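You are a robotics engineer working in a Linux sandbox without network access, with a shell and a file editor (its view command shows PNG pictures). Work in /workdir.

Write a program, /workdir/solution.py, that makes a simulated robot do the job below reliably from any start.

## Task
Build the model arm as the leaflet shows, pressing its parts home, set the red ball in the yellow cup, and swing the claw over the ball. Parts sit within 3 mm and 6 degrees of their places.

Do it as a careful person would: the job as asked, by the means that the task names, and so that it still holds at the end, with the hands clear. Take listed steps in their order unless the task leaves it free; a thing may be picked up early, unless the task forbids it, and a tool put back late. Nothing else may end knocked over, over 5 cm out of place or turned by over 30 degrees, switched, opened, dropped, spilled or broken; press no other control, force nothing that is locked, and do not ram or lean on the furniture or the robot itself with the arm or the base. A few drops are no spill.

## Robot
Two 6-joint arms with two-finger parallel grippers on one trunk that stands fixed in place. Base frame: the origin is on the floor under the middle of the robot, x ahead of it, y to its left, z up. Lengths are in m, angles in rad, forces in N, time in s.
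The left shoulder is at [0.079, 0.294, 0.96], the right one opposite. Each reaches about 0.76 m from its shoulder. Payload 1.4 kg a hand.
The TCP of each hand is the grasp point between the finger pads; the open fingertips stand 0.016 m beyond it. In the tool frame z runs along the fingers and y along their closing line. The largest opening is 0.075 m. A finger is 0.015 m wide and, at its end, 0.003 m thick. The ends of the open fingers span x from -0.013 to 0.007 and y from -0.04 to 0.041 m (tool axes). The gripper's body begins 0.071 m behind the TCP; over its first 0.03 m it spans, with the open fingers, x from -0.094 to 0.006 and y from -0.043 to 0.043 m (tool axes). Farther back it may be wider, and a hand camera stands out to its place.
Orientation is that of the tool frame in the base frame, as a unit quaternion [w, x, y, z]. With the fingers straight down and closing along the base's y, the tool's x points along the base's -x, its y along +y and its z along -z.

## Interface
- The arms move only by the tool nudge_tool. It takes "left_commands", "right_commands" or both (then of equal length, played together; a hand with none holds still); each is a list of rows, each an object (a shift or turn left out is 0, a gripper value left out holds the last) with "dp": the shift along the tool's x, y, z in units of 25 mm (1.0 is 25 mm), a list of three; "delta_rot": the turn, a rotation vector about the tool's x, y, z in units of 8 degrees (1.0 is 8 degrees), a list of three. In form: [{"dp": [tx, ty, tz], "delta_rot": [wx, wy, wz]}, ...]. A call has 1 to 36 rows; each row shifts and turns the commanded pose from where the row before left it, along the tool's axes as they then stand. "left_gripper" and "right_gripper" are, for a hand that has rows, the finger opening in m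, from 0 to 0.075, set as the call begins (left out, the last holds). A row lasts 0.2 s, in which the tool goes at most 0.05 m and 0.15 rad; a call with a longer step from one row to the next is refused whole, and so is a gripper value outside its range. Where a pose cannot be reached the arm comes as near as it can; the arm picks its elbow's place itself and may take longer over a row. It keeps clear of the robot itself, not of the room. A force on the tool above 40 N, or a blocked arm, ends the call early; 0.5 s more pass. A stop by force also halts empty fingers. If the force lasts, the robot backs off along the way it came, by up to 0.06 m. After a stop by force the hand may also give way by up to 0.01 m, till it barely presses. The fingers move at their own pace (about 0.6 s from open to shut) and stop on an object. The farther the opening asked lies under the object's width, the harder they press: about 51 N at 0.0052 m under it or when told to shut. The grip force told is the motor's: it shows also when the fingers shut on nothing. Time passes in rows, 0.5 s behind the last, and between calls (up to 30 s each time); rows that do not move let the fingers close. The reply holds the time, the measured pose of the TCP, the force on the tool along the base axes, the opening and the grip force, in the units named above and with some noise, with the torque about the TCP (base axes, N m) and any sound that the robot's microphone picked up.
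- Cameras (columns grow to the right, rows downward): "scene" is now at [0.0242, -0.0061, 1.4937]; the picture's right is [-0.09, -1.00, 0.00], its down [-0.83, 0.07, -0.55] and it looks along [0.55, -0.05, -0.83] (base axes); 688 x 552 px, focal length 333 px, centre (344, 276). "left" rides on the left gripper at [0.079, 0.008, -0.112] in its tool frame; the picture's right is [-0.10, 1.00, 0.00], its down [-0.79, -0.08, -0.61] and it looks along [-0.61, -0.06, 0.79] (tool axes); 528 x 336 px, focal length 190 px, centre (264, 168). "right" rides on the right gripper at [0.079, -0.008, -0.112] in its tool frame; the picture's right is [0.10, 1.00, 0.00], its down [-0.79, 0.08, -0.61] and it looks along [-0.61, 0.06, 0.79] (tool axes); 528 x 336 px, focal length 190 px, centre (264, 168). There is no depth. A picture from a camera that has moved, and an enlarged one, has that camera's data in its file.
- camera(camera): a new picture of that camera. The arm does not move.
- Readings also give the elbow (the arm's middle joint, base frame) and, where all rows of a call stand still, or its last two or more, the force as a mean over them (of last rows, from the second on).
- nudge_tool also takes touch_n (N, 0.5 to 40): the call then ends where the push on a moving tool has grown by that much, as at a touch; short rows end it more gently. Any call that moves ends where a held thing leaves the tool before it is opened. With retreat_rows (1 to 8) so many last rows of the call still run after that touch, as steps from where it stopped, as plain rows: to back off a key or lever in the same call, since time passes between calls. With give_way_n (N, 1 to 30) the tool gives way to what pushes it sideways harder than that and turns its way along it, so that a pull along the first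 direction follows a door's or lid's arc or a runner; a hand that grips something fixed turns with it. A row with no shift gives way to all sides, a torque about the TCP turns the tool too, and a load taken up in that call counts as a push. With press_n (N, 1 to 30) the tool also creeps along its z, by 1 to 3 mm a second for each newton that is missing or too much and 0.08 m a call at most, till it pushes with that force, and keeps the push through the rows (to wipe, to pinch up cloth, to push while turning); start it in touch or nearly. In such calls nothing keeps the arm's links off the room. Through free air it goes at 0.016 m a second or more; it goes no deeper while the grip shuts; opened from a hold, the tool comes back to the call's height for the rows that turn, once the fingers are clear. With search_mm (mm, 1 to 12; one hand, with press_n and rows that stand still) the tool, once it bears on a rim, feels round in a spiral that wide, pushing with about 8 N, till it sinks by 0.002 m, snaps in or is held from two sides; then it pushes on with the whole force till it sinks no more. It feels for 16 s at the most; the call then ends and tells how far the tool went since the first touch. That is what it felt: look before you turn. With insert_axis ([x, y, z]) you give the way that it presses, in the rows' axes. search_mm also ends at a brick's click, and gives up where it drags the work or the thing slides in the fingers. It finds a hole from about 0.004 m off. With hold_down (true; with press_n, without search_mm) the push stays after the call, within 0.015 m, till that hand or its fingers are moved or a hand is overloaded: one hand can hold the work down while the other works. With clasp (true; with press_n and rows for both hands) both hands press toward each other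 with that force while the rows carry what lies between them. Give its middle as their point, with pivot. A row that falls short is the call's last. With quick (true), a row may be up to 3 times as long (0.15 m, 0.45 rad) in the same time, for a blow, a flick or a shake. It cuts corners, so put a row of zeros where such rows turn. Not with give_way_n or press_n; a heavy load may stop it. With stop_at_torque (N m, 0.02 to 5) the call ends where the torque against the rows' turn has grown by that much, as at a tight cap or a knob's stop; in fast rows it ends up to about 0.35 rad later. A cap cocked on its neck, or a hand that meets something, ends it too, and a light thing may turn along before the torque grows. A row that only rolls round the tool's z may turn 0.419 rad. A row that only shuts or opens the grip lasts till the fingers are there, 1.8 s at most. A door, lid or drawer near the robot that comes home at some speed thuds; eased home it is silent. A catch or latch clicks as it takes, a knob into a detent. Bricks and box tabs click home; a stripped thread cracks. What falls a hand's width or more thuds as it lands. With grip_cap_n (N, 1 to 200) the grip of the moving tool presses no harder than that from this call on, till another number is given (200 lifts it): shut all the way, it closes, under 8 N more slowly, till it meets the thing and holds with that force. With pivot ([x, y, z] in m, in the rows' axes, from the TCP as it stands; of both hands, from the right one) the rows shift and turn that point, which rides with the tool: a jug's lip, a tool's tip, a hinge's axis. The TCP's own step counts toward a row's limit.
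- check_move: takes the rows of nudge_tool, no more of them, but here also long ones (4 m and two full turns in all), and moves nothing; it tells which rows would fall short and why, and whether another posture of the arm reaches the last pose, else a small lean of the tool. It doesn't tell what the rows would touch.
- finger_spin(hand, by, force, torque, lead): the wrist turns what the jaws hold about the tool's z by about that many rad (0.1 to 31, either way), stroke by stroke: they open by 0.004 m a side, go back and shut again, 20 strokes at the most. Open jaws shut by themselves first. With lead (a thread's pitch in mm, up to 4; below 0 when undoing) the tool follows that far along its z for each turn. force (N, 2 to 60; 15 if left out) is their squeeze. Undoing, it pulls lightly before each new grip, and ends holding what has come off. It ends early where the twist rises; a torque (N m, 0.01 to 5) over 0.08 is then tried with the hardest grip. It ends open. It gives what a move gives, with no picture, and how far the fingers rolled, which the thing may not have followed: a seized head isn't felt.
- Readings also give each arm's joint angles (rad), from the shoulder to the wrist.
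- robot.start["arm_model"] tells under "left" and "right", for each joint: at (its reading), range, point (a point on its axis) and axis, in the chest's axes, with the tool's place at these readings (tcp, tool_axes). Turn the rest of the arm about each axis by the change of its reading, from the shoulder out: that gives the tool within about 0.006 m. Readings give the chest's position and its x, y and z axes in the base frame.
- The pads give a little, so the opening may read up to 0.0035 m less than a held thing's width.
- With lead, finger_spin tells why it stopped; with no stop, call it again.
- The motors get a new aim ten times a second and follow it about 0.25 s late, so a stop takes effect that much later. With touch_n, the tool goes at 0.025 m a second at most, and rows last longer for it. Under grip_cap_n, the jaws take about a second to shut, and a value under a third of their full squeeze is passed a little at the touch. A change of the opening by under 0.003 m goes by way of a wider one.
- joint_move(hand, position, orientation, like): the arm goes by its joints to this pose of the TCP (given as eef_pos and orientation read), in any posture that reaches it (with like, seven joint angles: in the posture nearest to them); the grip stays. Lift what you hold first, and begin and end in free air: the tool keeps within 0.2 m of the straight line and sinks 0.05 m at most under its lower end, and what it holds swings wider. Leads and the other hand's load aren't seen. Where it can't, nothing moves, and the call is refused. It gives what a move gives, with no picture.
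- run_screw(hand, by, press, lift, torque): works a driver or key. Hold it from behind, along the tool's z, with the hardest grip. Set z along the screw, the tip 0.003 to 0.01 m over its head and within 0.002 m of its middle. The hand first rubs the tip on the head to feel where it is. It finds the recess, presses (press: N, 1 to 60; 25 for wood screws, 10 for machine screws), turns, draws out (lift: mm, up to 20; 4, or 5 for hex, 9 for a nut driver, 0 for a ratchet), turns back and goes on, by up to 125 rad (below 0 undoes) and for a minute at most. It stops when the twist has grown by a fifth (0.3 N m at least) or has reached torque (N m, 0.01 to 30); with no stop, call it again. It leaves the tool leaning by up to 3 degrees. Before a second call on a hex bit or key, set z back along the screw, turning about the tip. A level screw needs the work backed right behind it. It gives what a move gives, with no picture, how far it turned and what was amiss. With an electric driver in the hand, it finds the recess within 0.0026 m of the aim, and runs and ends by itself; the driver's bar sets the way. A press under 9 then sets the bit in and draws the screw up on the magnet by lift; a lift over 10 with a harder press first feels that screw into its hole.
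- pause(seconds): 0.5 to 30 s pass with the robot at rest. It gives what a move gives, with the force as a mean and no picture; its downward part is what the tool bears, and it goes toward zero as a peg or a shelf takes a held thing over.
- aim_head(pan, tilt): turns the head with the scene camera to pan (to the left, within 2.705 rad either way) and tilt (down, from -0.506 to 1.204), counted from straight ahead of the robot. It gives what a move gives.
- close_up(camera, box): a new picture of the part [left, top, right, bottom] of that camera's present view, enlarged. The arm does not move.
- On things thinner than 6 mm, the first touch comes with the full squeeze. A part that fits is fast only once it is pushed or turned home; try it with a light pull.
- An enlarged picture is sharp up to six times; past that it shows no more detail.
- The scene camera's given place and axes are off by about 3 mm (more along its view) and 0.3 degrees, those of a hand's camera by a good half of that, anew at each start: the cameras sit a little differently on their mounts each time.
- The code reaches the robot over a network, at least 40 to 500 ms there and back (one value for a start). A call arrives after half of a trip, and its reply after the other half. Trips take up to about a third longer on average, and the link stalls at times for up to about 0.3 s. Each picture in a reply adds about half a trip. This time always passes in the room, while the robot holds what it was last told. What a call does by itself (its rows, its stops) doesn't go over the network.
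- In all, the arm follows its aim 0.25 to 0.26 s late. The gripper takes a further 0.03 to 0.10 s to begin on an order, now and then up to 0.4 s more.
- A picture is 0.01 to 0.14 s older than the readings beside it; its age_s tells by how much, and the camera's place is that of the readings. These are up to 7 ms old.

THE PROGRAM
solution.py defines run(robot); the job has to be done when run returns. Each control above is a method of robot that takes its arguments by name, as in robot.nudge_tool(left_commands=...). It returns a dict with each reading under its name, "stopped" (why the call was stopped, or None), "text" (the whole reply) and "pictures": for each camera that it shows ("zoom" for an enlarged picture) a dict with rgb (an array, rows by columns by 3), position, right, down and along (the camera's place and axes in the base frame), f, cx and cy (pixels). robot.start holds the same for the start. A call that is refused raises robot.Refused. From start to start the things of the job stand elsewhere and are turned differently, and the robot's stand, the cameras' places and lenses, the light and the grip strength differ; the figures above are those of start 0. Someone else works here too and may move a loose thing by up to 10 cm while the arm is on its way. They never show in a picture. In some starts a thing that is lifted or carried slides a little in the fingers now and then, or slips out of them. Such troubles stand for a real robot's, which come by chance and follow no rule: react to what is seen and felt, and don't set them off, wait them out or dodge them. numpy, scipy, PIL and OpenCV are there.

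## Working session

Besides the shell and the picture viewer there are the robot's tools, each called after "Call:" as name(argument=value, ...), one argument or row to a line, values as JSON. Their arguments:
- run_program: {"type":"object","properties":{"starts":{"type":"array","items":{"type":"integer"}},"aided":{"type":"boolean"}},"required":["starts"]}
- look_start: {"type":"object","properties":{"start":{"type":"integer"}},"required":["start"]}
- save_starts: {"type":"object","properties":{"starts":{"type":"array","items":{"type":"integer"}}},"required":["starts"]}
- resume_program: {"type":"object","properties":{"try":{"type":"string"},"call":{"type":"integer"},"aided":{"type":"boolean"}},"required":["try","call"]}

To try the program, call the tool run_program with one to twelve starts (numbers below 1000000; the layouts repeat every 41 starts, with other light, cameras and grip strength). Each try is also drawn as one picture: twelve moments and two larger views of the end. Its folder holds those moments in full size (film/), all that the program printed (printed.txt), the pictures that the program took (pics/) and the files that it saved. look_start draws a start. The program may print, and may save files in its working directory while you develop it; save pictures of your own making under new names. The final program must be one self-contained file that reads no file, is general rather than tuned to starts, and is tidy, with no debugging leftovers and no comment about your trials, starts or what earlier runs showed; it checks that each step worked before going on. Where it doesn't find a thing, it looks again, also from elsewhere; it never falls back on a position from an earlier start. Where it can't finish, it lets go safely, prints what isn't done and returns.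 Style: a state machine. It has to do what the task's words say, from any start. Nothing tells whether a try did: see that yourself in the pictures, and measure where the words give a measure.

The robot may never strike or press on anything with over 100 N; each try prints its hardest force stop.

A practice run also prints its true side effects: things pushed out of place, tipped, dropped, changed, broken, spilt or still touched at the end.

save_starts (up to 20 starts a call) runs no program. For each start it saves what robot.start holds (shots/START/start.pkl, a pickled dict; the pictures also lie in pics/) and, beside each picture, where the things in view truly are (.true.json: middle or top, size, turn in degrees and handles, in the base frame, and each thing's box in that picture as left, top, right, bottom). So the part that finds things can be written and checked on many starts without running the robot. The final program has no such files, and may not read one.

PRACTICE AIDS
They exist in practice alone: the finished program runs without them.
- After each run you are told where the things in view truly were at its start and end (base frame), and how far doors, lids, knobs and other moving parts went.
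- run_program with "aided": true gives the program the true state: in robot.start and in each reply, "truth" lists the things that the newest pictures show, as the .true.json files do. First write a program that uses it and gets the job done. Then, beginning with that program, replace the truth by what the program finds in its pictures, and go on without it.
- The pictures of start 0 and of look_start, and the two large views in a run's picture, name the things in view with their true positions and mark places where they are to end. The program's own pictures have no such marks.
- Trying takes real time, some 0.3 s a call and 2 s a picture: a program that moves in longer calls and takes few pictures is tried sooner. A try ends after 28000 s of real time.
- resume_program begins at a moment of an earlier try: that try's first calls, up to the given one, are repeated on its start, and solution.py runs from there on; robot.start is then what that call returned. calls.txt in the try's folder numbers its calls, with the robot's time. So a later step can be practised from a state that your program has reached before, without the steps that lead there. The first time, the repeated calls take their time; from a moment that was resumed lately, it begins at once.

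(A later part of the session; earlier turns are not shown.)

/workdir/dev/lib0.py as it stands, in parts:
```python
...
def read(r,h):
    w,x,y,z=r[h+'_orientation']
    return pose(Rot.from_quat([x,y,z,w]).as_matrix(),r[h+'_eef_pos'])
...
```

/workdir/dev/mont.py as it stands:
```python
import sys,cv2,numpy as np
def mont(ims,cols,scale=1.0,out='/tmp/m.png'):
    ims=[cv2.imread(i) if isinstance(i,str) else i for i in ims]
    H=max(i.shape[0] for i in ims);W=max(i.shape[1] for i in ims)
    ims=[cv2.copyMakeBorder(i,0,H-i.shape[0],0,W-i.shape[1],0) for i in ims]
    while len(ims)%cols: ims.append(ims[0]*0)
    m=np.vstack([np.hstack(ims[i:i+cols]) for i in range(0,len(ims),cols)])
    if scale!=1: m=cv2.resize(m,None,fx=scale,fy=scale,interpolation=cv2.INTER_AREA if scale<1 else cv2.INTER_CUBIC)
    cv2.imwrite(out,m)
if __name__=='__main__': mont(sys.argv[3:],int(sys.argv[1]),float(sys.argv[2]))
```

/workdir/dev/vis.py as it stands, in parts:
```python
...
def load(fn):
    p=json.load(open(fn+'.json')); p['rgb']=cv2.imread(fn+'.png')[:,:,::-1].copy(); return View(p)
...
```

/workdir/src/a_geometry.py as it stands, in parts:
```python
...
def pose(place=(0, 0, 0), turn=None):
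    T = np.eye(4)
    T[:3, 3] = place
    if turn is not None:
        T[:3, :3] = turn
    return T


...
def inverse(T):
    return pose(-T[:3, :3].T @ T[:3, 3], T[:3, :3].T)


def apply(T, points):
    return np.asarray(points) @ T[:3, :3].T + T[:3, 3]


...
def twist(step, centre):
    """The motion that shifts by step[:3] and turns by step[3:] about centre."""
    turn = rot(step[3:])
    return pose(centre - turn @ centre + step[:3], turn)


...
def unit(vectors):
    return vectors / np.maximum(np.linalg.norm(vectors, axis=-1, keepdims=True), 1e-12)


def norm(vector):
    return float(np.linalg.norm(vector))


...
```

View /tmp/m.png

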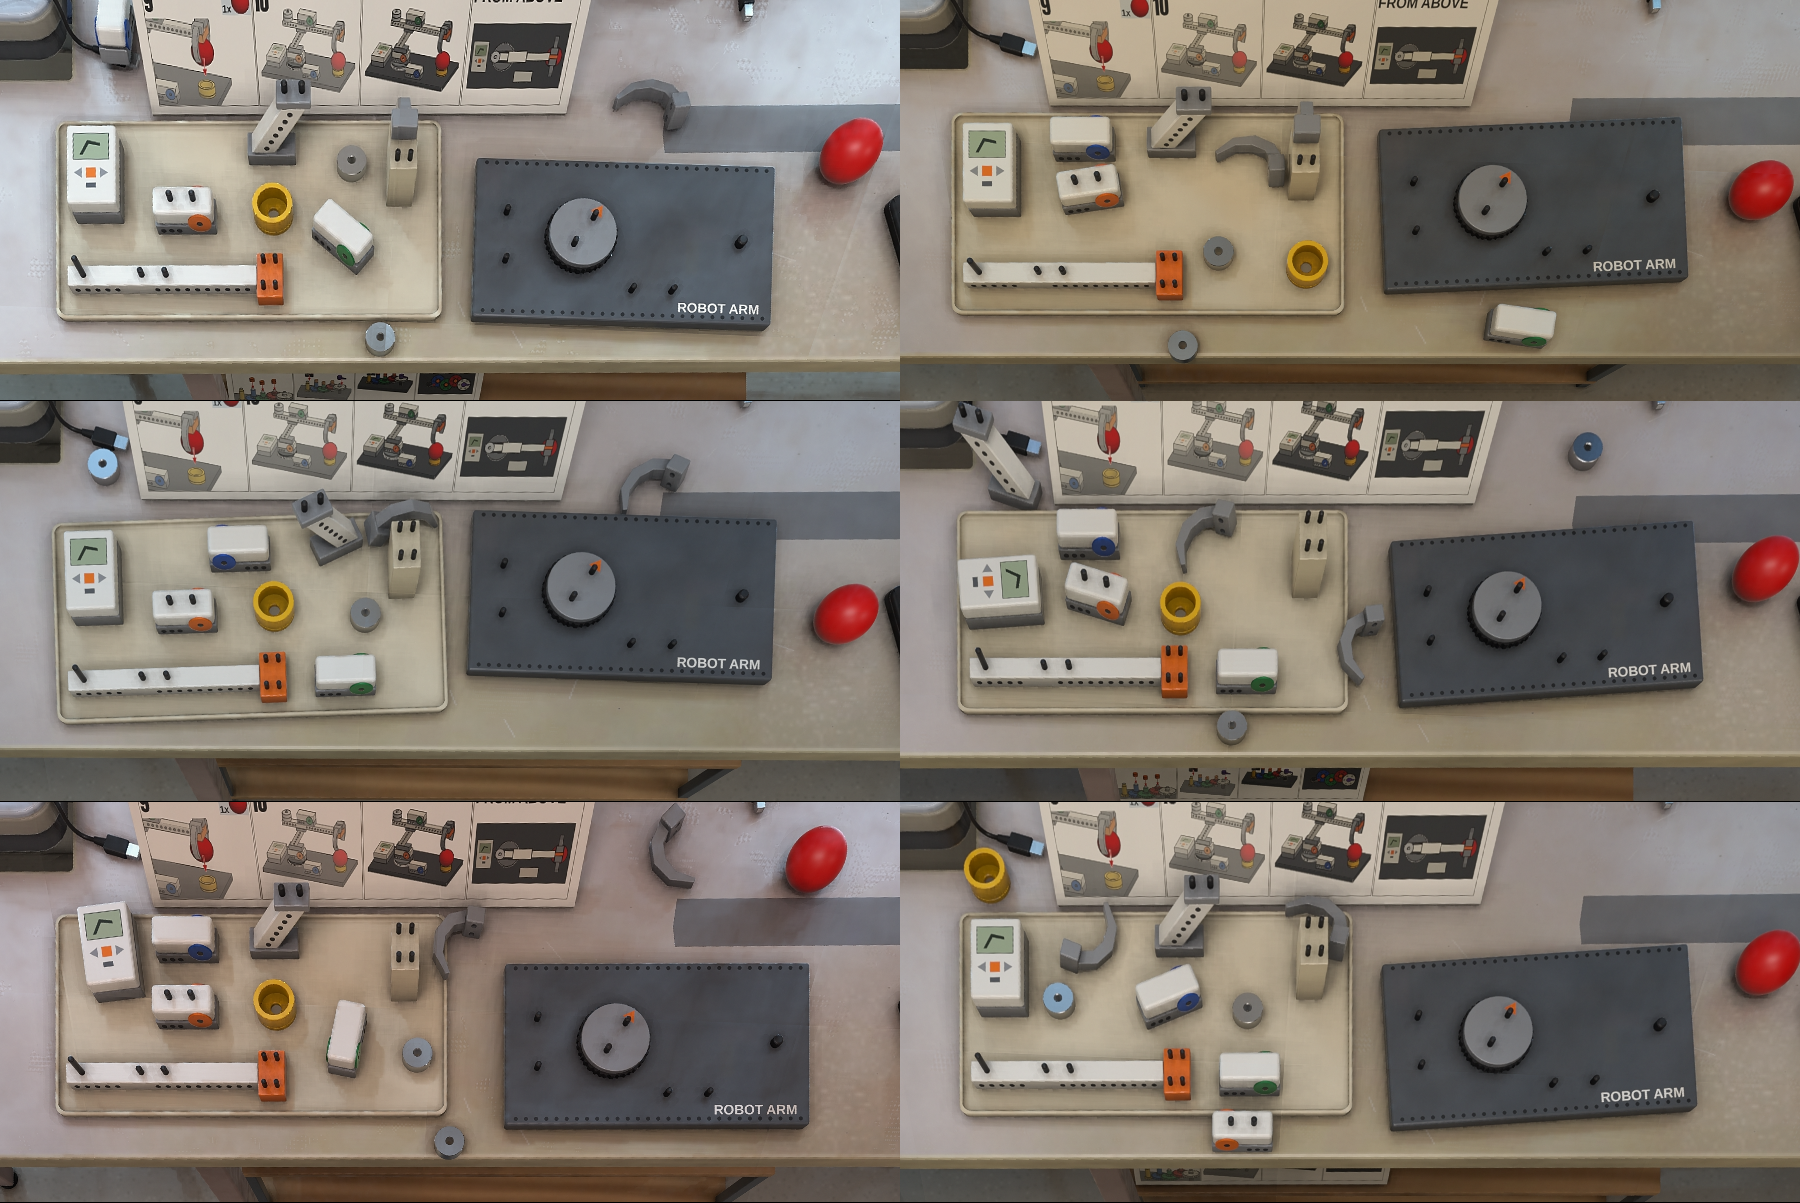

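```bash
cd /workdir; cat > src/e_kinematics.py <<'E'
# ---------------------------------------------------------------------------------------------
# Kinematics of one arm: turn, shoulder, elbow, wrist pitch, wrist yaw, roll
# ---------------------------------------------------------------------------------------------

class Chain:
    """The six moving joints of an arm, taken from the robot's own description."""

    def __init__(self, start, hand):
        model = start["arm_model"][hand]
        chest = EZ * start["chest position"][2]
        axes, points, limits, T = [], [], [], np.eye(4)
        for axis, point, angle, limit in zip(model["axis"], model["point"], model["at"], model["range"]):
            if any(axis):
                axis, point = unit(np.array(axis)), chest + point
                axes.append(np.round(T[:3, :3] @ axis))
                points.append(apply(T, point))
                limits.append(limit)
                T = T @ twist(np.r_[0, 0, 0, -angle * axis], point)
        self.axes, self.points, self.limits = np.array(axes), np.array(points), np.array(limits)
        self.home = pose(apply(T, chest + model["tcp"]), np.round(T[:3, :3] @ np.array(model["tool_axes"]).T))
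        self.wrist = apply(inverse(self.home), (self.points[5, 0], *self.points[4, 1:]))
        self.lengths = np.diff(self.points[1:5, 2])
        self.forearm = self.points[3] - self.points[2]

    def frames(self, q):
        """The motion of each link away from where it is with all joints at zero."""
        frames = [np.eye(4)]
        for axis, point, angle in zip(self.axes, self.points, q):
            turn = rot(axis * angle)
            frames.append(frames[-1] @ pose(point - turn @ point, turn))
        return frames

    def forward(self, q):
        return self.frames(q)[-1] @ self.home

    def jacobian(self, q, point=None):
        frames = self.frames(q)
        point = apply(frames[-1], self.home[:3, 3]) if point is None else point
        axes = np.array([T[:3, :3] @ axis for T, axis in zip(frames, self.axes)])
        pivots = np.array([apply(T, pivot) for T, pivot in zip(frames, self.points)])
        return np.r_[np.cross(axes, point - pivots).T, axes.T]

    def solve(self, T):
        """Elbow-up joint angles for one or many poses, and the room (rad) left to the nearest limit."""
        along = T[..., :3, 2]
        wrist = T[..., :3, :3] @ self.wrist + T[..., :3, 3] - self.points[0]
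        heading = np.arctan2(wrist[..., 1], wrist[..., 0])
        cos, sin = np.cos(heading), np.sin(heading)
        outward, sideways = along[..., 0] * cos + along[..., 1] * sin, along[..., 1] * cos - along[..., 0] * sin
        pitch = np.arctan2(-outward, -along[..., 2]) + np.pi
        shoulder = self.points[1] - self.points[0]
        ahead = np.hypot(wrist[..., 0], wrist[..., 1]) - shoulder[0] - self.lengths[2] * np.sin(pitch)
        up = wrist[..., 2] - shoulder[2] - self.lengths[2] * np.cos(pitch)
        upper, lower = self.lengths[0], norm(self.forearm)
        stretch = (ahead ** 2 + up ** 2 - upper ** 2 - lower ** 2) / (2 * upper * lower)
        bend = np.arccos(np.clip(stretch, -1, 1))
        lift = np.arctan2(ahead, up) - np.arctan2(lower * np.sin(bend), upper + lower * np.cos(bend))
        elbow = bend - np.arctan2(self.forearm[0], self.forearm[2])
        hinge = np.stack([cos * np.cos(pitch), sin * np.cos(pitch), -np.sin(pitch)], -1)
        side = self.home[1, 2]
        roll = np.arctan2(-(hinge * T[..., :3, 1]).sum(-1), (hinge * T[..., :3, 0]).sum(-1))
        q = np.stack([heading * self.axes[0, 2], lift, elbow, pitch - lift - elbow,
                      np.arccos(np.clip(side * sideways, -1, 1)), roll * side * self.axes[5, 1]], -1)
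        room = np.minimum(q - self.limits[:, 0], self.limits[:, 1] - q).min(-1)
        room = np.minimum(room, np.minimum(bend - 0.3, np.sin(q[..., 4]) - 0.3))
        return q, np.where(stretch > 1, -stretch, room)


E
cat > /tmp/a.py <<'E'
exec(open('dev/vis.py').read()); exec(open('src/e_kinematics.py').read())
st=pickle.load(open('shots/0/start.pkl','rb')); rng=np.random.default_rng(0)
for h in('left','right'):
    c=Chain(st,h); e=[]
    for i in range(200):
        q=rng.uniform([-1,0,.5,-.5,.6,-2],[1,1.3,2,1.4,2.5,2]); q2,room=c.solve(c.forward(q)); e.append(q2-q)
    print(h,np.percentile(np.abs(e),90,axis=0)*1000,c.wrist*1000,c.lengths*1000)
E
python3 /tmp/a.py
```

```text
left [0.08 0.3  0.56 0.26 0.06 0.08] [ -43.98   -0.   -166.31] [264.05 244.97  73.97]
right [0.12 0.43 0.89 0.51 0.09 0.11] [ -44.03    0.03 -166.26] [264.03 244.99  74.04]
```

```bash
cd /workdir && ls -la . src dev runs
```

```text
.:
total 48
drwxr-xr-x  8 agent agent 4096 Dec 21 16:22 .
drwxr-xr-x 22 root  root  4096 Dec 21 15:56 ..
drwxr-xr-x  2 agent agent 4096 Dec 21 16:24 dev
drwxr-xr-x  2 agent agent 4096 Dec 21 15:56 pics
drwxr-xr-x 24 agent agent 4096 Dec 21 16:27 runs
drwxr-xr-x 22 agent agent 4096 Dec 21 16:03 shots
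-rw-r--r--  1 agent agent 4086 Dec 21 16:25 solution.py
drwxr-xr-x  2 agent agent 4096 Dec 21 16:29 src
drwxr-xr-x  3 agent agent 4096 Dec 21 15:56 start0
-rw-r--r--  1 agent agent  471 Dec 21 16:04 tab.py
-rw-r--r--  1 agent agent 1053 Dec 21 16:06 tab2.py

dev:
total 48
drwxr-xr-x 2 agent agent 4096 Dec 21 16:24 .
drwxr-xr-x 8 agent agent 4096 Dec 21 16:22 ..
-rw-r--r-- 1 agent agent 1144 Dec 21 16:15 an1.py
-rw-r--r-- 1 agent agent 1339 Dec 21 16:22 ba.py
-rw-r--r-- 1 agent agent 2667 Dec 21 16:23 ba2.py
-rw-r--r-- 1 agent agent 3043 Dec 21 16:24 cad.json
-rw-r--r-- 1 agent agent 3948 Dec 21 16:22 cad.py
-rw-r--r-- 1 agent agent  748 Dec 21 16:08 kin0.py
-rw-r--r-- 1 agent agent 3589 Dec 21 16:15 lib0.py
-rw-r--r-- 1 agent agent 1171 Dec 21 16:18 meas.py
-rw-r--r-- 1 agent agent  624 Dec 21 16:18 mont.py
-rw-r--r-- 1 agent agent 1496 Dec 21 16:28 vis.py

runs:
total 96
drwxr-xr-x 24 agent agent 4096 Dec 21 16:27 .
drwxr-xr-x  8 agent agent 4096 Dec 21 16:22 ..
drwxr-xr-x  3 agent agent 4096 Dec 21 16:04 002_start1
drwxr-xr-x  4 agent agent 4096 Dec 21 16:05 003_start0
drwxr-xr-x  4 agent agent 4096 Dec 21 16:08 004_start0
drwxr-xr-x  4 agent agent 4096 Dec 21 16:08 004_start1
drwxr-xr-x  4 agent agent 4096 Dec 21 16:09 005_start0
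drwxr-xr-x  4 agent agent 4096 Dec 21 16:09 005_start1
drwxr-xr-x  4 agent agent 4096 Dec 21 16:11 006_start0
drwxr-xr-x  4 agent agent 4096 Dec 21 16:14 007_start0
drwxr-xr-x  4 agent agent 4096 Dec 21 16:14 007_start3
drwxr-xr-x  4 agent agent 4096 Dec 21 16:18 008_start0
drwxr-xr-x  4 agent agent 4096 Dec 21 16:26 009_start1
drwxr-xr-x  4 agent agent 4096 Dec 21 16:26 009_start10
drwxr-xr-x  4 agent agent 4096 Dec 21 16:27 009_start14
drwxr-xr-x  4 agent agent 4096 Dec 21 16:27 009_start15
drwxr-xr-x  4 agent agent 4096 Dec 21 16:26 009_start16
drwxr-xr-x  4 agent agent 4096 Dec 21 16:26 009_start2
drwxr-xr-x  4 agent agent 4096 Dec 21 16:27 009_start3
drwxr-xr-x  4 agent agent 4096 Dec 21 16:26 009_start4
drwxr-xr-x  4 agent agent 4096 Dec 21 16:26 009_start5
drwxr-xr-x  4 agent agent 4096 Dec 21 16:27 009_start6
drwxr-xr-x  4 agent agent 4096 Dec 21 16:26 009_start8
drwxr-xr-x  4 agent agent 4096 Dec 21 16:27 009_start9

src:
total 40
drwxr-xr-x 2 agent agent  4096 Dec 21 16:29 .
drwxr-xr-x 8 agent agent  4096 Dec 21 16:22 ..
-rw-r--r-- 1 agent agent  2027 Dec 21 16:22 a_geometry.py
-rw-r--r-- 1 agent agent  7616 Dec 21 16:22 b_shapes.py
-rw-r--r-- 1 agent agent 12521 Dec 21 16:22 d_vision.py
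-rw-r--r-- 1 agent agent  3890 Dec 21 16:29 e_kinematics.py
```

```bash
cd /workdir && cat src/a_geometry.py src/b_shapes.py
```

```text
import itertools

import cv2
import numpy as np
from scipy.spatial import ConvexHull

cv2.setNumThreads(1)

MM = 0.001
DEG = np.pi / 180
EX, EY, EZ = np.eye(3)


# ---------------------------------------------------------------------------------------------
# Poses
# ---------------------------------------------------------------------------------------------

def rot(vector):
    """Rotation matrix of a rotation vector."""
    return cv2.Rodrigues(np.asarray(vector, float))[0]


def rotvec(matrix):
    """Rotation vector of a rotation matrix."""
    skew = np.array([matrix[2, 1] - matrix[1, 2], matrix[0, 2] - matrix[2, 0],
                     matrix[1, 0] - matrix[0, 1]]) / 2
    sine, cosine = np.linalg.norm(skew), (np.trace(matrix) - 1) / 2
    if cosine < -0.99:
        return cv2.Rodrigues(np.ascontiguousarray(matrix))[0].ravel()
    return skew * np.arctan2(sine, cosine) / max(sine, 1e-12)


def pose(place=(0, 0, 0), turn=None):
    T = np.eye(4)
    T[:3, 3] = place
    if turn is not None:
        T[:3, :3] = turn
    return T


def flat_pose(x, y, z, yaw=0.0):
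    return pose((x, y, z), rot(EZ * yaw))


def inverse(T):
    return pose(-T[:3, :3].T @ T[:3, 3], T[:3, :3].T)


def apply(T, points):
    return np.asarray(points) @ T[:3, :3].T + T[:3, 3]


def shifted(T, by):
    return pose(by) @ T


def twist(step, centre):
    """The motion that shifts by step[:3] and turns by step[3:] about centre."""
    turn = rot(step[3:])
    return pose(centre - turn @ centre + step[:3], turn)


def gap(A, B):
    """Shift and turn, in base axes, that lead from pose A to pose B."""
    return np.r_[B[:3, 3] - A[:3, 3], rotvec(B[:3, :3] @ A[:3, :3].T)]


def between(A, B, share):
    step = gap(A, B) * share
    return pose(A[:3, 3] + step[:3], rot(step[3:]) @ A[:3, :3])


def unit(vectors):
    return vectors / np.maximum(np.linalg.norm(vectors, axis=-1, keepdims=True), 1e-12)


def norm(vector):
    return float(np.linalg.norm(vector))


def yaw_of(T):
    return np.arctan2(T[1, 0], T[0, 0])


# ---------------------------------------------------------------------------------------------
# Shapes: convex solids with sampled edges, and flat marks on their faces
# ---------------------------------------------------------------------------------------------

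COLOURS = {
    "white": (215, 210, 200), "grey": (90, 88, 85), "slate": (75, 79, 83), "black": (28, 27, 27),
    "silver": (140, 140, 140), "steel": (150, 158, 170), "orange": (215, 95, 30),
    "blue": (35, 55, 125), "green": (35, 115, 50), "yellow": (205, 150, 25), "red": (200, 30, 30),
    "beige": (190, 172, 135), "screen": (145, 165, 125), "dot": (45, 45, 45), "amber": (140, 95, 12),
}
DESK_COLOUR = (178, 162, 135)
SIDE_VIEW = np.array([EX, EZ, -EY]).T


def ring(x, y, radius, corners=24):
    """Polygon that stands for a circle."""
    angles = np.arange(corners) * 2 * np.pi / corners
    radius = radius * 2 / (1 + np.cos(np.pi / corners))
    return np.c_[x + radius * np.cos(angles), y + radius * np.sin(angles)]


def rectangle(x0, x1, y0, y1):
    return np.array([(x0, y0), (x1, y0), (x1, y1), (x0, y1)], float)


class Shape:
    """A rigid thing. It is described in mm and kept in m."""

    def __init__(self, spacing=2.0):
        self.spacing = spacing
        self.solids = []
        self.rows = []
        self.ball = 0.0

    def edge(self, start, end, normals, fillet, kind, colour):
        count = int(norm(end - start) / self.spacing + 1.137)
        for share in (np.arange(count) + 0.5) / count:
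            self.rows.append(np.r_[(start + share * (end - start)) * MM, unit(end - start), normals[0],
                                   normals[1], fillet * MM, kind, len(self.solids), COLOURS[colour]])

    def solid(self, corners, normals, fillet, colour):
        corners = np.asarray(corners) * MM
        middle = (corners.min(0) + corners.max(0)) / 2
        self.solids.append({
            "normals": normals, "offsets": (corners @ normals.T).max(0) + fillet * MM,
            "middle": middle, "radius": np.linalg.norm(corners - middle, axis=1).max() + fillet * MM,
            "corners": corners, "fillet": fillet * MM, "colour": COLOURS[colour]})

    def hull(self, corners, colour):
        """A solid that hides and blocks, but whose edges are not looked for."""
        normals = np.unique(ConvexHull(corners).equations[:, :3].round(5), axis=0)
        self.solid(corners, normals, 0.0, colour)

    def prism(self, polygon, low, high, colour, fillet=0.0, axes=np.eye(3)):
        """A counter-clockwise convex polygon drawn out along the third of the axes."""
        polygon = np.asarray(polygon, float)
        sides = unit(np.roll(polygon, -1, 0) - polygon)[:, ::-1] * (1, -1)
        before = np.roll(sides, 1, 0)
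        polygon = polygon - fillet * (sides + before) / (1 + (sides * before).sum(1))[:, None]
        foot, top = (np.c_[polygon, np.full(len(polygon), z)] @ axes.T
                     for z in (low + fillet, high - fillet))
        sides, up = sides @ axes[:, :2].T, axes[:, 2]
        for i in range(len(polygon)):
            j = (i + 1) % len(polygon)
            self.edge(foot[i], foot[j], (sides[i], -up), fillet, SHARP, colour)
            self.edge(top[i], top[j], (sides[i], up), fillet, SHARP, colour)
            kind = SMOOTH if sides[i] @ sides[i - 1] > 0.85 else SHARP
            self.edge(foot[i], top[i], (sides[i - 1], sides[i]), fillet, kind, colour)
        normals = np.r_[sides, [up, -up]]
        if fillet >= 1:
            normals = np.r_[normals, unit(np.r_[sides + up, sides - up, sides + np.roll(sides, 1, 0)])]
        self.solid(np.r_[foot, top], normals, fillet, colour)

    def box(self, x0, x1, y0, y1, z0, z1, colour, fillet=0.0):
        self.prism(rectangle(x0, x1, y0, y1), z0, z1, colour, fillet)

    def peg(self, x, y, z, height=10.0, radius=2.5):
        self.prism(ring(x, y, radius, 12), z - 1.5, z + height, "black", 1.5)

    def mark(self, polygon, level, colour, axes=np.eye(3), side=1):
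        """A flat mark on a face that looks along (or, with side -1, against) the third axis."""
        corners = np.c_[polygon, np.full(len(polygon), side * level)] @ axes.T
        corners = corners[::side]
        for start, end in zip(corners, np.roll(corners, -1, 0)):
            self.edge(start, end, (side * axes[:, 2],) * 2, 0.0, MARK, colour)

    def side_marks(self, places, level, radius=2.5, colour="black"):
        for (x, z), side in itertools.product(places, (1, -1)):
            self.mark(ring(x, z, radius, 10), level, colour, SIDE_VIEW, side)

    def done(self):
        self.edges = np.array(self.rows).reshape(-1, 18)
        corners = np.concatenate([solid["corners"] for solid in self.solids])
        self.middle = (corners.min(0) + corners.max(0)) / 2
        self.radius = max(norm(s["middle"] - self.middle) + s["radius"] for s in self.solids)
        return self

    def cast(self, origin, rays):
        """Distance to the first hit of each unit ray from origin, and the solid that it hits."""
        depth, which = np.full(len(rays), np.inf), np.full(len(rays), -1)
        for index, solid in enumerate(self.solids):
            towards = solid["middle"] - origin
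            near = np.flatnonzero(towards @ towards - (rays @ towards) ** 2 < solid["radius"] ** 2)
            if not len(near):
                continue
            slope = rays[near] @ solid["normals"].T
            reach = (solid["offsets"] - solid["normals"] @ origin) / np.where(slope == 0, 1e-12, slope)
            enter = np.where(slope < 0, reach, 0).max(1)
            hit = (enter < np.where(slope >= 0, reach, np.inf).min(1)) & (enter < depth[near])
            depth[near[hit]], which[near[hit]] = enter[hit], index
        return depth, which

    def distance(self, points):
        """Lower bound of the distance from each point to the shape, below zero inside."""
        return np.min([(points @ s["normals"].T - s["offsets"]).max(1) for s in self.solids], axis=0)

    def contour(self, eye):
        """The edge samples that can show from eye: rows of the table, points and outward normals."""
        table = self.edges
        if self.ball:
            sight = unit(eye - self.middle)
            across = unit(np.cross(sight, (0.3, 0.5, 0.1)))
            circle = ring(0, 0, 1, 60) @ np.array([across, np.cross(sight, across)])
            sine = self.ball / norm(eye - self.middle)
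            out = unit(circle) * np.sqrt(1 - sine ** 2) + sight * sine
            table = np.zeros((60, 18))
            table[:, 3:6], table[:, 13], table[:, 15:] = np.cross(sight, circle), SMOOTH, self.solids[0]["colour"]
            return table, self.middle + self.ball * out, out, np.ones(60, bool)
        sight = unit(eye - table[:, :3])
        first, second = (table[:, 6:9] * sight).sum(1), (table[:, 9:12] * sight).sum(1)
        rim = (first > 0) != (second > 0)
        keep = rim | ((np.minimum(first, second) > 0.12) & (table[:, 13] != SMOOTH))
        table, sight, rim = table[keep], sight[keep], rim[keep]
        mean = unit(table[:, 6:9] + table[:, 9:12])
        out = unit(np.cross(table[:, 3:6], sight))
        out *= np.where(rim & ((out * mean).sum(1) < 0), -1, 1)[:, None]
        return table, table[:, :3] + table[:, 12:13] * np.where(rim[:, None], out, mean), out, rim


SHARP, SMOOTH, MARK = 0, 1, 2


class Body:
    """A shape at a pose."""

    def __init__(self, name, shape, T=None):
        self.name, self.shape, self.T = name, shape, T

    @property
    def middle(self):
        return apply(self.T, self.shape.middle)

    def at(self, T):
        return Body(self.name, self.shape, T)
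```

```bash
cd /workdir && cat src/d_vision.py src/e_kinematics.py
```

```text
# ---------------------------------------------------------------------------------------------
# Vision: matching the edges of shapes with the edges in a picture
# ---------------------------------------------------------------------------------------------

class View:
    """A picture with its camera; T is the camera's pose."""

    def __init__(self, picture):
        self.rgb = np.asarray(picture["rgb"], np.uint8)
        axes = np.array([picture["right"], picture["down"], picture["along"]], float).T
        left, _, right = np.linalg.svd(axes)
        self.T = pose(picture["position"], left @ right)
        self.f = picture["f"]
        self.centre = np.array([picture["cx"], picture["cy"]]) - 0.5
        self.size = np.array(self.rgb.shape[1::-1])

    @property
    def eye(self):
        return self.T[:3, 3]

    def project(self, points):
        local = (points - self.eye) @ self.T[:3, :3]
        return self.centre + self.f * local[..., :2] / np.maximum(local[..., 2:], 1e-3)

    def rays(self, pixels):
        flat = (pixels - self.centre) / self.f
        return unit(np.concatenate([flat, np.ones_like(flat[..., :1])], -1)) @ self.T[:3, :3].T

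    def on_plane(self, pixels, height):
        rays = self.rays(np.asarray(pixels, float))
        return self.eye + rays * (height - self.eye[2]) / np.minimum(rays[..., 2:], -1e-3)

    def inside(self, pixels, margin=0):
        return ((pixels >= margin) & (pixels <= self.size - 1 - margin)).all(-1)

    def sample(self, pixels):
        """Colours at a two-dimensional array of pixels."""
        return cv2.remap(self.rgb, pixels.astype(np.float32), None, cv2.INTER_LINEAR,
                         borderMode=cv2.BORDER_REPLICATE).astype(np.float32)

    def cast(self, bodies, pixels):
        """Distance, colour and index of the body that each pixel should show."""
        rays = self.rays(pixels)
        depth, owner = np.full(len(rays), np.inf), np.full(len(rays), -1)
        colour = np.tile(np.array(DESK_COLOUR, float), (len(rays), 1))
        for index, body in enumerate(bodies):
            towards = body.middle - self.eye
            near = np.flatnonzero(towards @ towards - (rays @ towards) ** 2 < body.shape.radius ** 2)
            if len(near):
                reach, which = body.shape.cast(apply(inverse(body.T), self.eye), rays[near] @ body.T[:3, :3])
                hit = reach < depth[near]
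                depth[near[hit]], owner[near[hit]] = reach[hit], index
                colour[near[hit]] = np.array([s["colour"] for s in body.shape.solids])[which[hit]]
        return depth, colour, owner


class Outline:
    """The visible edge samples of some bodies, with the change of colour expected across each."""

    def __init__(self, view, bodies, others=(), most=900, clip=True):
        parts = []
        for index, body in enumerate(bodies):
            table, points, out, rim = body.shape.contour(apply(inverse(body.T), view.eye))
            parts.append(np.c_[apply(body.T, points), out @ body.T[:3, :3].T, rim, table[:, 12:],
                               np.full(len(rim), index), np.arange(len(rim))])
        rows = np.concatenate(parts)
        ahead = (rows[:, :3] - view.eye) @ view.T[:3, 2] > 0.03
        rows = rows[ahead & (view.inside(view.project(rows[:, :3]), 3) | (not clip))]
        if len(rows) > 2 * most:
            rows = rows[np.random.default_rng(0).permutation(len(rows))[:2 * most]]
        points, out, rim, mark = rows[:, :3], rows[:, 3:6], rows[:, 6] > 0, rows[:, 8] == MARK
        pixels = view.project(points)
        normals = unit(view.project(points + 1e-4 * out) - pixels)
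        reach = np.linalg.norm(points - view.eye, axis=1)
        aside = np.clip(0.9 * MM * view.f / reach, 1.5, 4)[:, None] * normals
        depth, colour, owner = view.cast(list(bodies) + list(others), np.r_[pixels - aside, pixels + aside])
        depth, colour, owner = depth.reshape(2, -1), colour.reshape(2, -1, 3), owner.reshape(2, -1)
        slack = np.where(mark, 6 * MM, 3.5 * MM + 2 * rows[:, 7])
        seen = (depth > reach - slack).all(0) & (owner[0] == rows[:, 13])
        seen &= mark | (colour[0] == rows[:, 10:13]).all(1)
        seen &= ~mark | ((owner[1] == rows[:, 13]) & (colour[0] == colour[1]).all(1)
                         & (np.abs(depth.mean(0) - reach) < 0.7 * MM))
        change = np.log(colour[1] + 20) - np.log(rows[:, 10:13] + 20)
        size = np.linalg.norm(change, axis=1)
        flush = (size == 0) & (np.abs(depth[1] - reach) < slack)
        seen &= ~(flush & (rim | (rows[:, 7] > 2 * MM)))
        self.points, self.pixels, self.normals = points[seen], pixels[seen], normals[seen]
        self.body, self.row = rows[seen, 13].astype(int), rows[seen, 14].astype(int)
        self.signed = size[seen] > 0.62
        self.change = unit(change[seen])
        self.weight = np.where(mark, 1.0, np.where(flush, 0.3, np.where(size > 0.62, 0.7, 0.4)))[seen]

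    def __len__(self):
        return len(self.points)

    def candidates(self, view, reach):
        """Offsets and strengths of the best three edges on a short line across each sample."""
        steps = np.arange(-reach - 2, reach + 3)
        line = self.pixels[:, None] + steps[None, :, None] * self.normals[:, None]
        along = self.normals[:, None, ::-1] * (1, -1)
        profile = (view.sample(line - along) + view.sample(line) + view.sample(line + along)) / 3
        slope = profile[:, 2:] - profile[:, :-2]
        slope[:, 1:-1] = 0.25 * slope[:, :-2] + 0.5 * slope[:, 1:-1] + 0.25 * slope[:, 2:]
        score = np.where(self.signed[:, None], np.einsum("ijk,ik->ij", slope, self.change),
                         np.linalg.norm(slope, axis=2))
        before, here, after = score[:, :-2], score[:, 1:-1], score[:, 2:]
        contrast = here / (profile[:, 2:-2].mean(2) + 30)
        strength = np.where((here >= before) & (here > after), np.clip((contrast - 0.04) / 0.16, 0, 1), 0)
        offset = steps[2:-2] + np.clip((after - before) / (4 * here - 2 * before - 2 * after + 1e-6), -1, 1)
        best = np.argsort(-strength * np.abs(contrast), axis=1)[:, :3]
        return np.take_along_axis(offset, best, 1), np.take_along_axis(strength, best, 1)

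    def jacobian(self, view, centre):
        """Pixels that each sample moves along its normal for a twist about centre."""
        local = (self.points - view.eye) @ view.T[:3, :3]
        pull = np.c_[self.normals, -(self.normals * local[:, :2]).sum(1) / local[:, 2]]
        pull = (pull * view.f / local[:, 2:]) @ view.T[:3, :3].T
        return np.c_[pull, np.cross(self.points - centre, pull)]


def spread(shift, turn, axes=np.eye(3)):
    """Information matrix of a pose known to shift (mm) and turn (degrees) along the given axes."""
    sigma = np.r_[np.broadcast_to(shift, 3) * MM, np.broadcast_to(turn, 3) * DEG]
    both = np.kron(np.eye(2), axes)
    return both @ np.diag(sigma ** -2.0) @ both.T


class Fit:
    """The motion that lays bodies onto their pictures, and how well they then match."""

    EDGE_NOISE = 2.0

    def __init__(self, views, bodies, others, centre, prior, reaches=(8, 4, 3), start=np.zeros(6)):
        self.step, self.centre = np.array(start, float), centre
        self.match, self.count, self.information = 0.0, 0, prior
        self.matches = np.zeros(len(bodies))
        for reach in reaches:
            moved = [body.at(self.motion @ body.T) for body in bodies]
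            lines = []
            for view in views:
                outline = Outline(view, moved, others)
                if len(outline):
                    lines.append((outline.jacobian(view, centre + self.step[:3]), outline.weight,
                                  outline.body, *outline.candidates(view, reach)))
            if not lines:
                self.match = 0.0
                return
            self.solve(prior, reach, *map(np.concatenate, zip(*lines)))

    def solve(self, prior, reach, jacobian, weight, body, offsets, strengths):
        change = np.zeros(6)
        for width in np.geomspace(max(reach / 2, 0.8), max(reach / 5, 0.8), 6):
            errors = offsets - (jacobian @ change)[:, None]
            belief = strengths * np.exp(-0.5 * (errors / width) ** 2)
            belief *= (weight / (belief.sum(1) + 0.2) / self.EDGE_NOISE ** 2)[:, None]
            self.information = prior + (jacobian.T * belief.sum(1)) @ jacobian
            change = change + np.linalg.solve(
                self.information, jacobian.T @ (belief * errors).sum(1) - prior @ (self.step + change))
        self.step = np.r_[self.step[:3] + change[:3], rotvec(rot(change[3:]) @ rot(self.step[3:]))]
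        found = weight * (strengths * (np.abs(offsets - (jacobian @ change)[:, None]) < 1.3)).max(1)
        self.match, self.count = found.sum() / weight.sum(), len(weight)
        self.counts = np.bincount(body, weight, len(self.matches))
        self.matches = np.bincount(body, found, len(self.matches)) / (self.counts + 1e-9)

    @property
    def motion(self):
        return twist(self.step, self.centre)


class EdgeMaps:
    """A reduced picture as maps of edge strength, one for each direction and sign."""

    def __init__(self, view, shrink, border):
        self.view, self.shrink, self.border = view, shrink, border
        small = cv2.GaussianBlur(view.rgb, (0, 0), 0.55 * shrink)[::shrink, ::shrink].astype(np.float32)
        level = cv2.blur(small.mean(2), (3, 3))[..., None] + 30
        across, down = (cv2.Sobel(small, cv2.CV_32F, *order) / (4 * level) for order in ((1, 0), (0, 1)))
        whole = np.sqrt((across ** 2 + down ** 2).sum(2)) + 1e-6
        strength = np.clip((whole - 0.04) / 0.2, 0, 1)
        maps = np.zeros((24, *whole.shape), np.float32)
        for index, angle in enumerate(np.arange(8) * np.pi / 8):
            slope = across * np.float32(np.cos(angle)) + down * np.float32(np.sin(angle))
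            response = strength * ((slope ** 2).sum(2) / whole ** 2) ** 4
            brighter = slope.sum(2) > 0
            for place, part in ((index, response * brighter), (index + 8, response * ~brighter),
                                (index + 16, response)):
                maps[place] = cv2.blur(cv2.dilate(part, np.ones((2, 2))), (2, 2), anchor=(0, 0))
        clutter = maps[16:].mean(0)
        maps[:16] -= 0.5 * clutter
        maps[16:] -= clutter
        self.maps = np.pad((maps * 100).astype(np.int8), ((0, 0), (border, border), (border, border)))

    def scores(self, pixels, normals, polarity, weight, radius):
        """Mean edge strength under the samples, for each shift of up to radius cells."""
        angle = np.rint(np.arctan2(normals[:, 1], normals[:, 0]) * 8 / np.pi).astype(int)
        channel = np.where(polarity == 0, 16 + angle % 8, (angle + 8 * (polarity < 0)) % 16)
        windows = np.lib.stride_tricks.sliding_window_view(self.maps, (2 * radius + 1,) * 2, (1, 2))
        cells = np.rint(pixels / self.shrink).astype(int) + self.border - radius
        ok = ((cells >= 0) & (cells < windows.shape[2:0:-1])).all(1)
        picked = windows[channel[ok], cells[ok, 1], cells[ok, 0]]
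        return np.einsum("i,ijk->jk", (weight[ok] / weight.sum() / 100).astype(np.float32), picked)


def polarity_of(outline):
    brighter = outline.change.sum(1)
    return np.where(outline.signed & (np.abs(brighter) > 1), np.sign(brighter), 0)


def search_turn(view, bodies, others, angle):
    """The turn about the eye, of up to angle, under which the bodies best meet the picture."""
    outline = Outline(view, bodies, others, most=400)
    if len(outline) < 10:
        return np.zeros(3)
    shrink = max(2, int(angle * view.f / 16))
    radius = int(angle * view.f / shrink) + 1
    maps = EdgeMaps(view, shrink, 2 * radius)
    sight = unit(unit(outline.points - view.eye).mean(0))
    cells = np.arange(-radius, radius + 1) / radius
    bias = 1 - 0.1 * (cells[:, None] ** 2 + cells ** 2)
    best = (-1.0, None, None)
    for roll in np.linspace(-angle, angle, 2 * int(angle / (2 * DEG)) + 1):
        pixels = view.project(apply(twist(np.r_[0, 0, 0, sight * roll], view.eye), outline.points))
        scores = maps.scores(pixels, outline.normals, polarity_of(outline), outline.weight, radius) * bias
        row, column = np.unravel_index(scores.argmax(), scores.shape)
        if scores.max() > best[0]:
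            best = (scores.max(), roll, np.array([column - radius, row - radius]) * shrink)
    moved = view.rays(view.project(view.eye + sight) + best[2])
    return np.cross(sight, moved) + sight * best[1]


# ---------------------------------------------------------------------------------------------
# Kinematics of one arm: turn, shoulder, elbow, wrist pitch, wrist yaw, roll
# ---------------------------------------------------------------------------------------------

class Chain:
    """The six moving joints of an arm, taken from the robot's own description."""

    def __init__(self, start, hand):
        model = start["arm_model"][hand]
        chest = EZ * start["chest position"][2]
        axes, points, limits, T = [], [], [], np.eye(4)
        for axis, point, angle, limit in zip(model["axis"], model["point"], model["at"], model["range"]):
            if any(axis):
                axis, point = unit(np.array(axis)), chest + point
                axes.append(np.round(T[:3, :3] @ axis))
                points.append(apply(T, point))
                limits.append(limit)
                T = T @ twist(np.r_[0, 0, 0, -angle * axis], point)
        self.axes, self.points, self.limits = np.array(axes), np.array(points), np.array(limits)
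        self.home = pose(apply(T, chest + model["tcp"]), np.round(T[:3, :3] @ np.array(model["tool_axes"]).T))
        self.wrist = apply(inverse(self.home), (self.points[5, 0], *self.points[4, 1:]))
        self.lengths = np.diff(self.points[1:5, 2])
        self.forearm = self.points[3] - self.points[2]

    def frames(self, q):
        """The motion of each link away from where it is with all joints at zero."""
        frames = [np.eye(4)]
        for axis, point, angle in zip(self.axes, self.points, q):
            turn = rot(axis * angle)
            frames.append(frames[-1] @ pose(point - turn @ point, turn))
        return frames

    def forward(self, q):
        return self.frames(q)[-1] @ self.home

    def jacobian(self, q, point=None):
        frames = self.frames(q)
        point = apply(frames[-1], self.home[:3, 3]) if point is None else point
        axes = np.array([T[:3, :3] @ axis for T, axis in zip(frames, self.axes)])
        pivots = np.array([apply(T, pivot) for T, pivot in zip(frames, self.points)])
        return np.r_[np.cross(axes, point - pivots).T, axes.T]

    def solve(self, T):
        """Elbow-up joint angles for one or many poses, and the room (rad) left to the nearest limit."""
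        along = T[..., :3, 2]
        wrist = T[..., :3, :3] @ self.wrist + T[..., :3, 3] - self.points[0]
        heading = np.arctan2(wrist[..., 1], wrist[..., 0])
        cos, sin = np.cos(heading), np.sin(heading)
        outward, sideways = along[..., 0] * cos + along[..., 1] * sin, along[..., 1] * cos - along[..., 0] * sin
        pitch = np.arctan2(-outward, -along[..., 2]) + np.pi
        shoulder = self.points[1] - self.points[0]
        ahead = np.hypot(wrist[..., 0], wrist[..., 1]) - shoulder[0] - self.lengths[2] * np.sin(pitch)
        up = wrist[..., 2] - shoulder[2] - self.lengths[2] * np.cos(pitch)
        upper, lower = self.lengths[0], norm(self.forearm)
        stretch = (ahead ** 2 + up ** 2 - upper ** 2 - lower ** 2) / (2 * upper * lower)
        bend = np.arccos(np.clip(stretch, -1, 1))
        lift = np.arctan2(ahead, up) - np.arctan2(lower * np.sin(bend), upper + lower * np.cos(bend))
        elbow = bend - np.arctan2(self.forearm[0], self.forearm[2])
        hinge = np.stack([cos * np.cos(pitch), sin * np.cos(pitch), -np.sin(pitch)], -1)
        side = self.home[1, 2]
        roll = np.arctan2(-(hinge * T[..., :3, 1]).sum(-1), (hinge * T[..., :3, 0]).sum(-1))
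        q = np.stack([heading * self.axes[0, 2], lift, elbow, pitch - lift - elbow,
                      np.arccos(np.clip(side * sideways, -1, 1)), roll * side * self.axes[5, 1]], -1)
        room = np.minimum(q - self.limits[:, 0], self.limits[:, 1] - q).min(-1)
        room = np.minimum(room, np.minimum(bend - 0.3, np.sin(q[..., 4]) - 0.3))
        return q, np.where(stretch > 1, -stretch, room)
```

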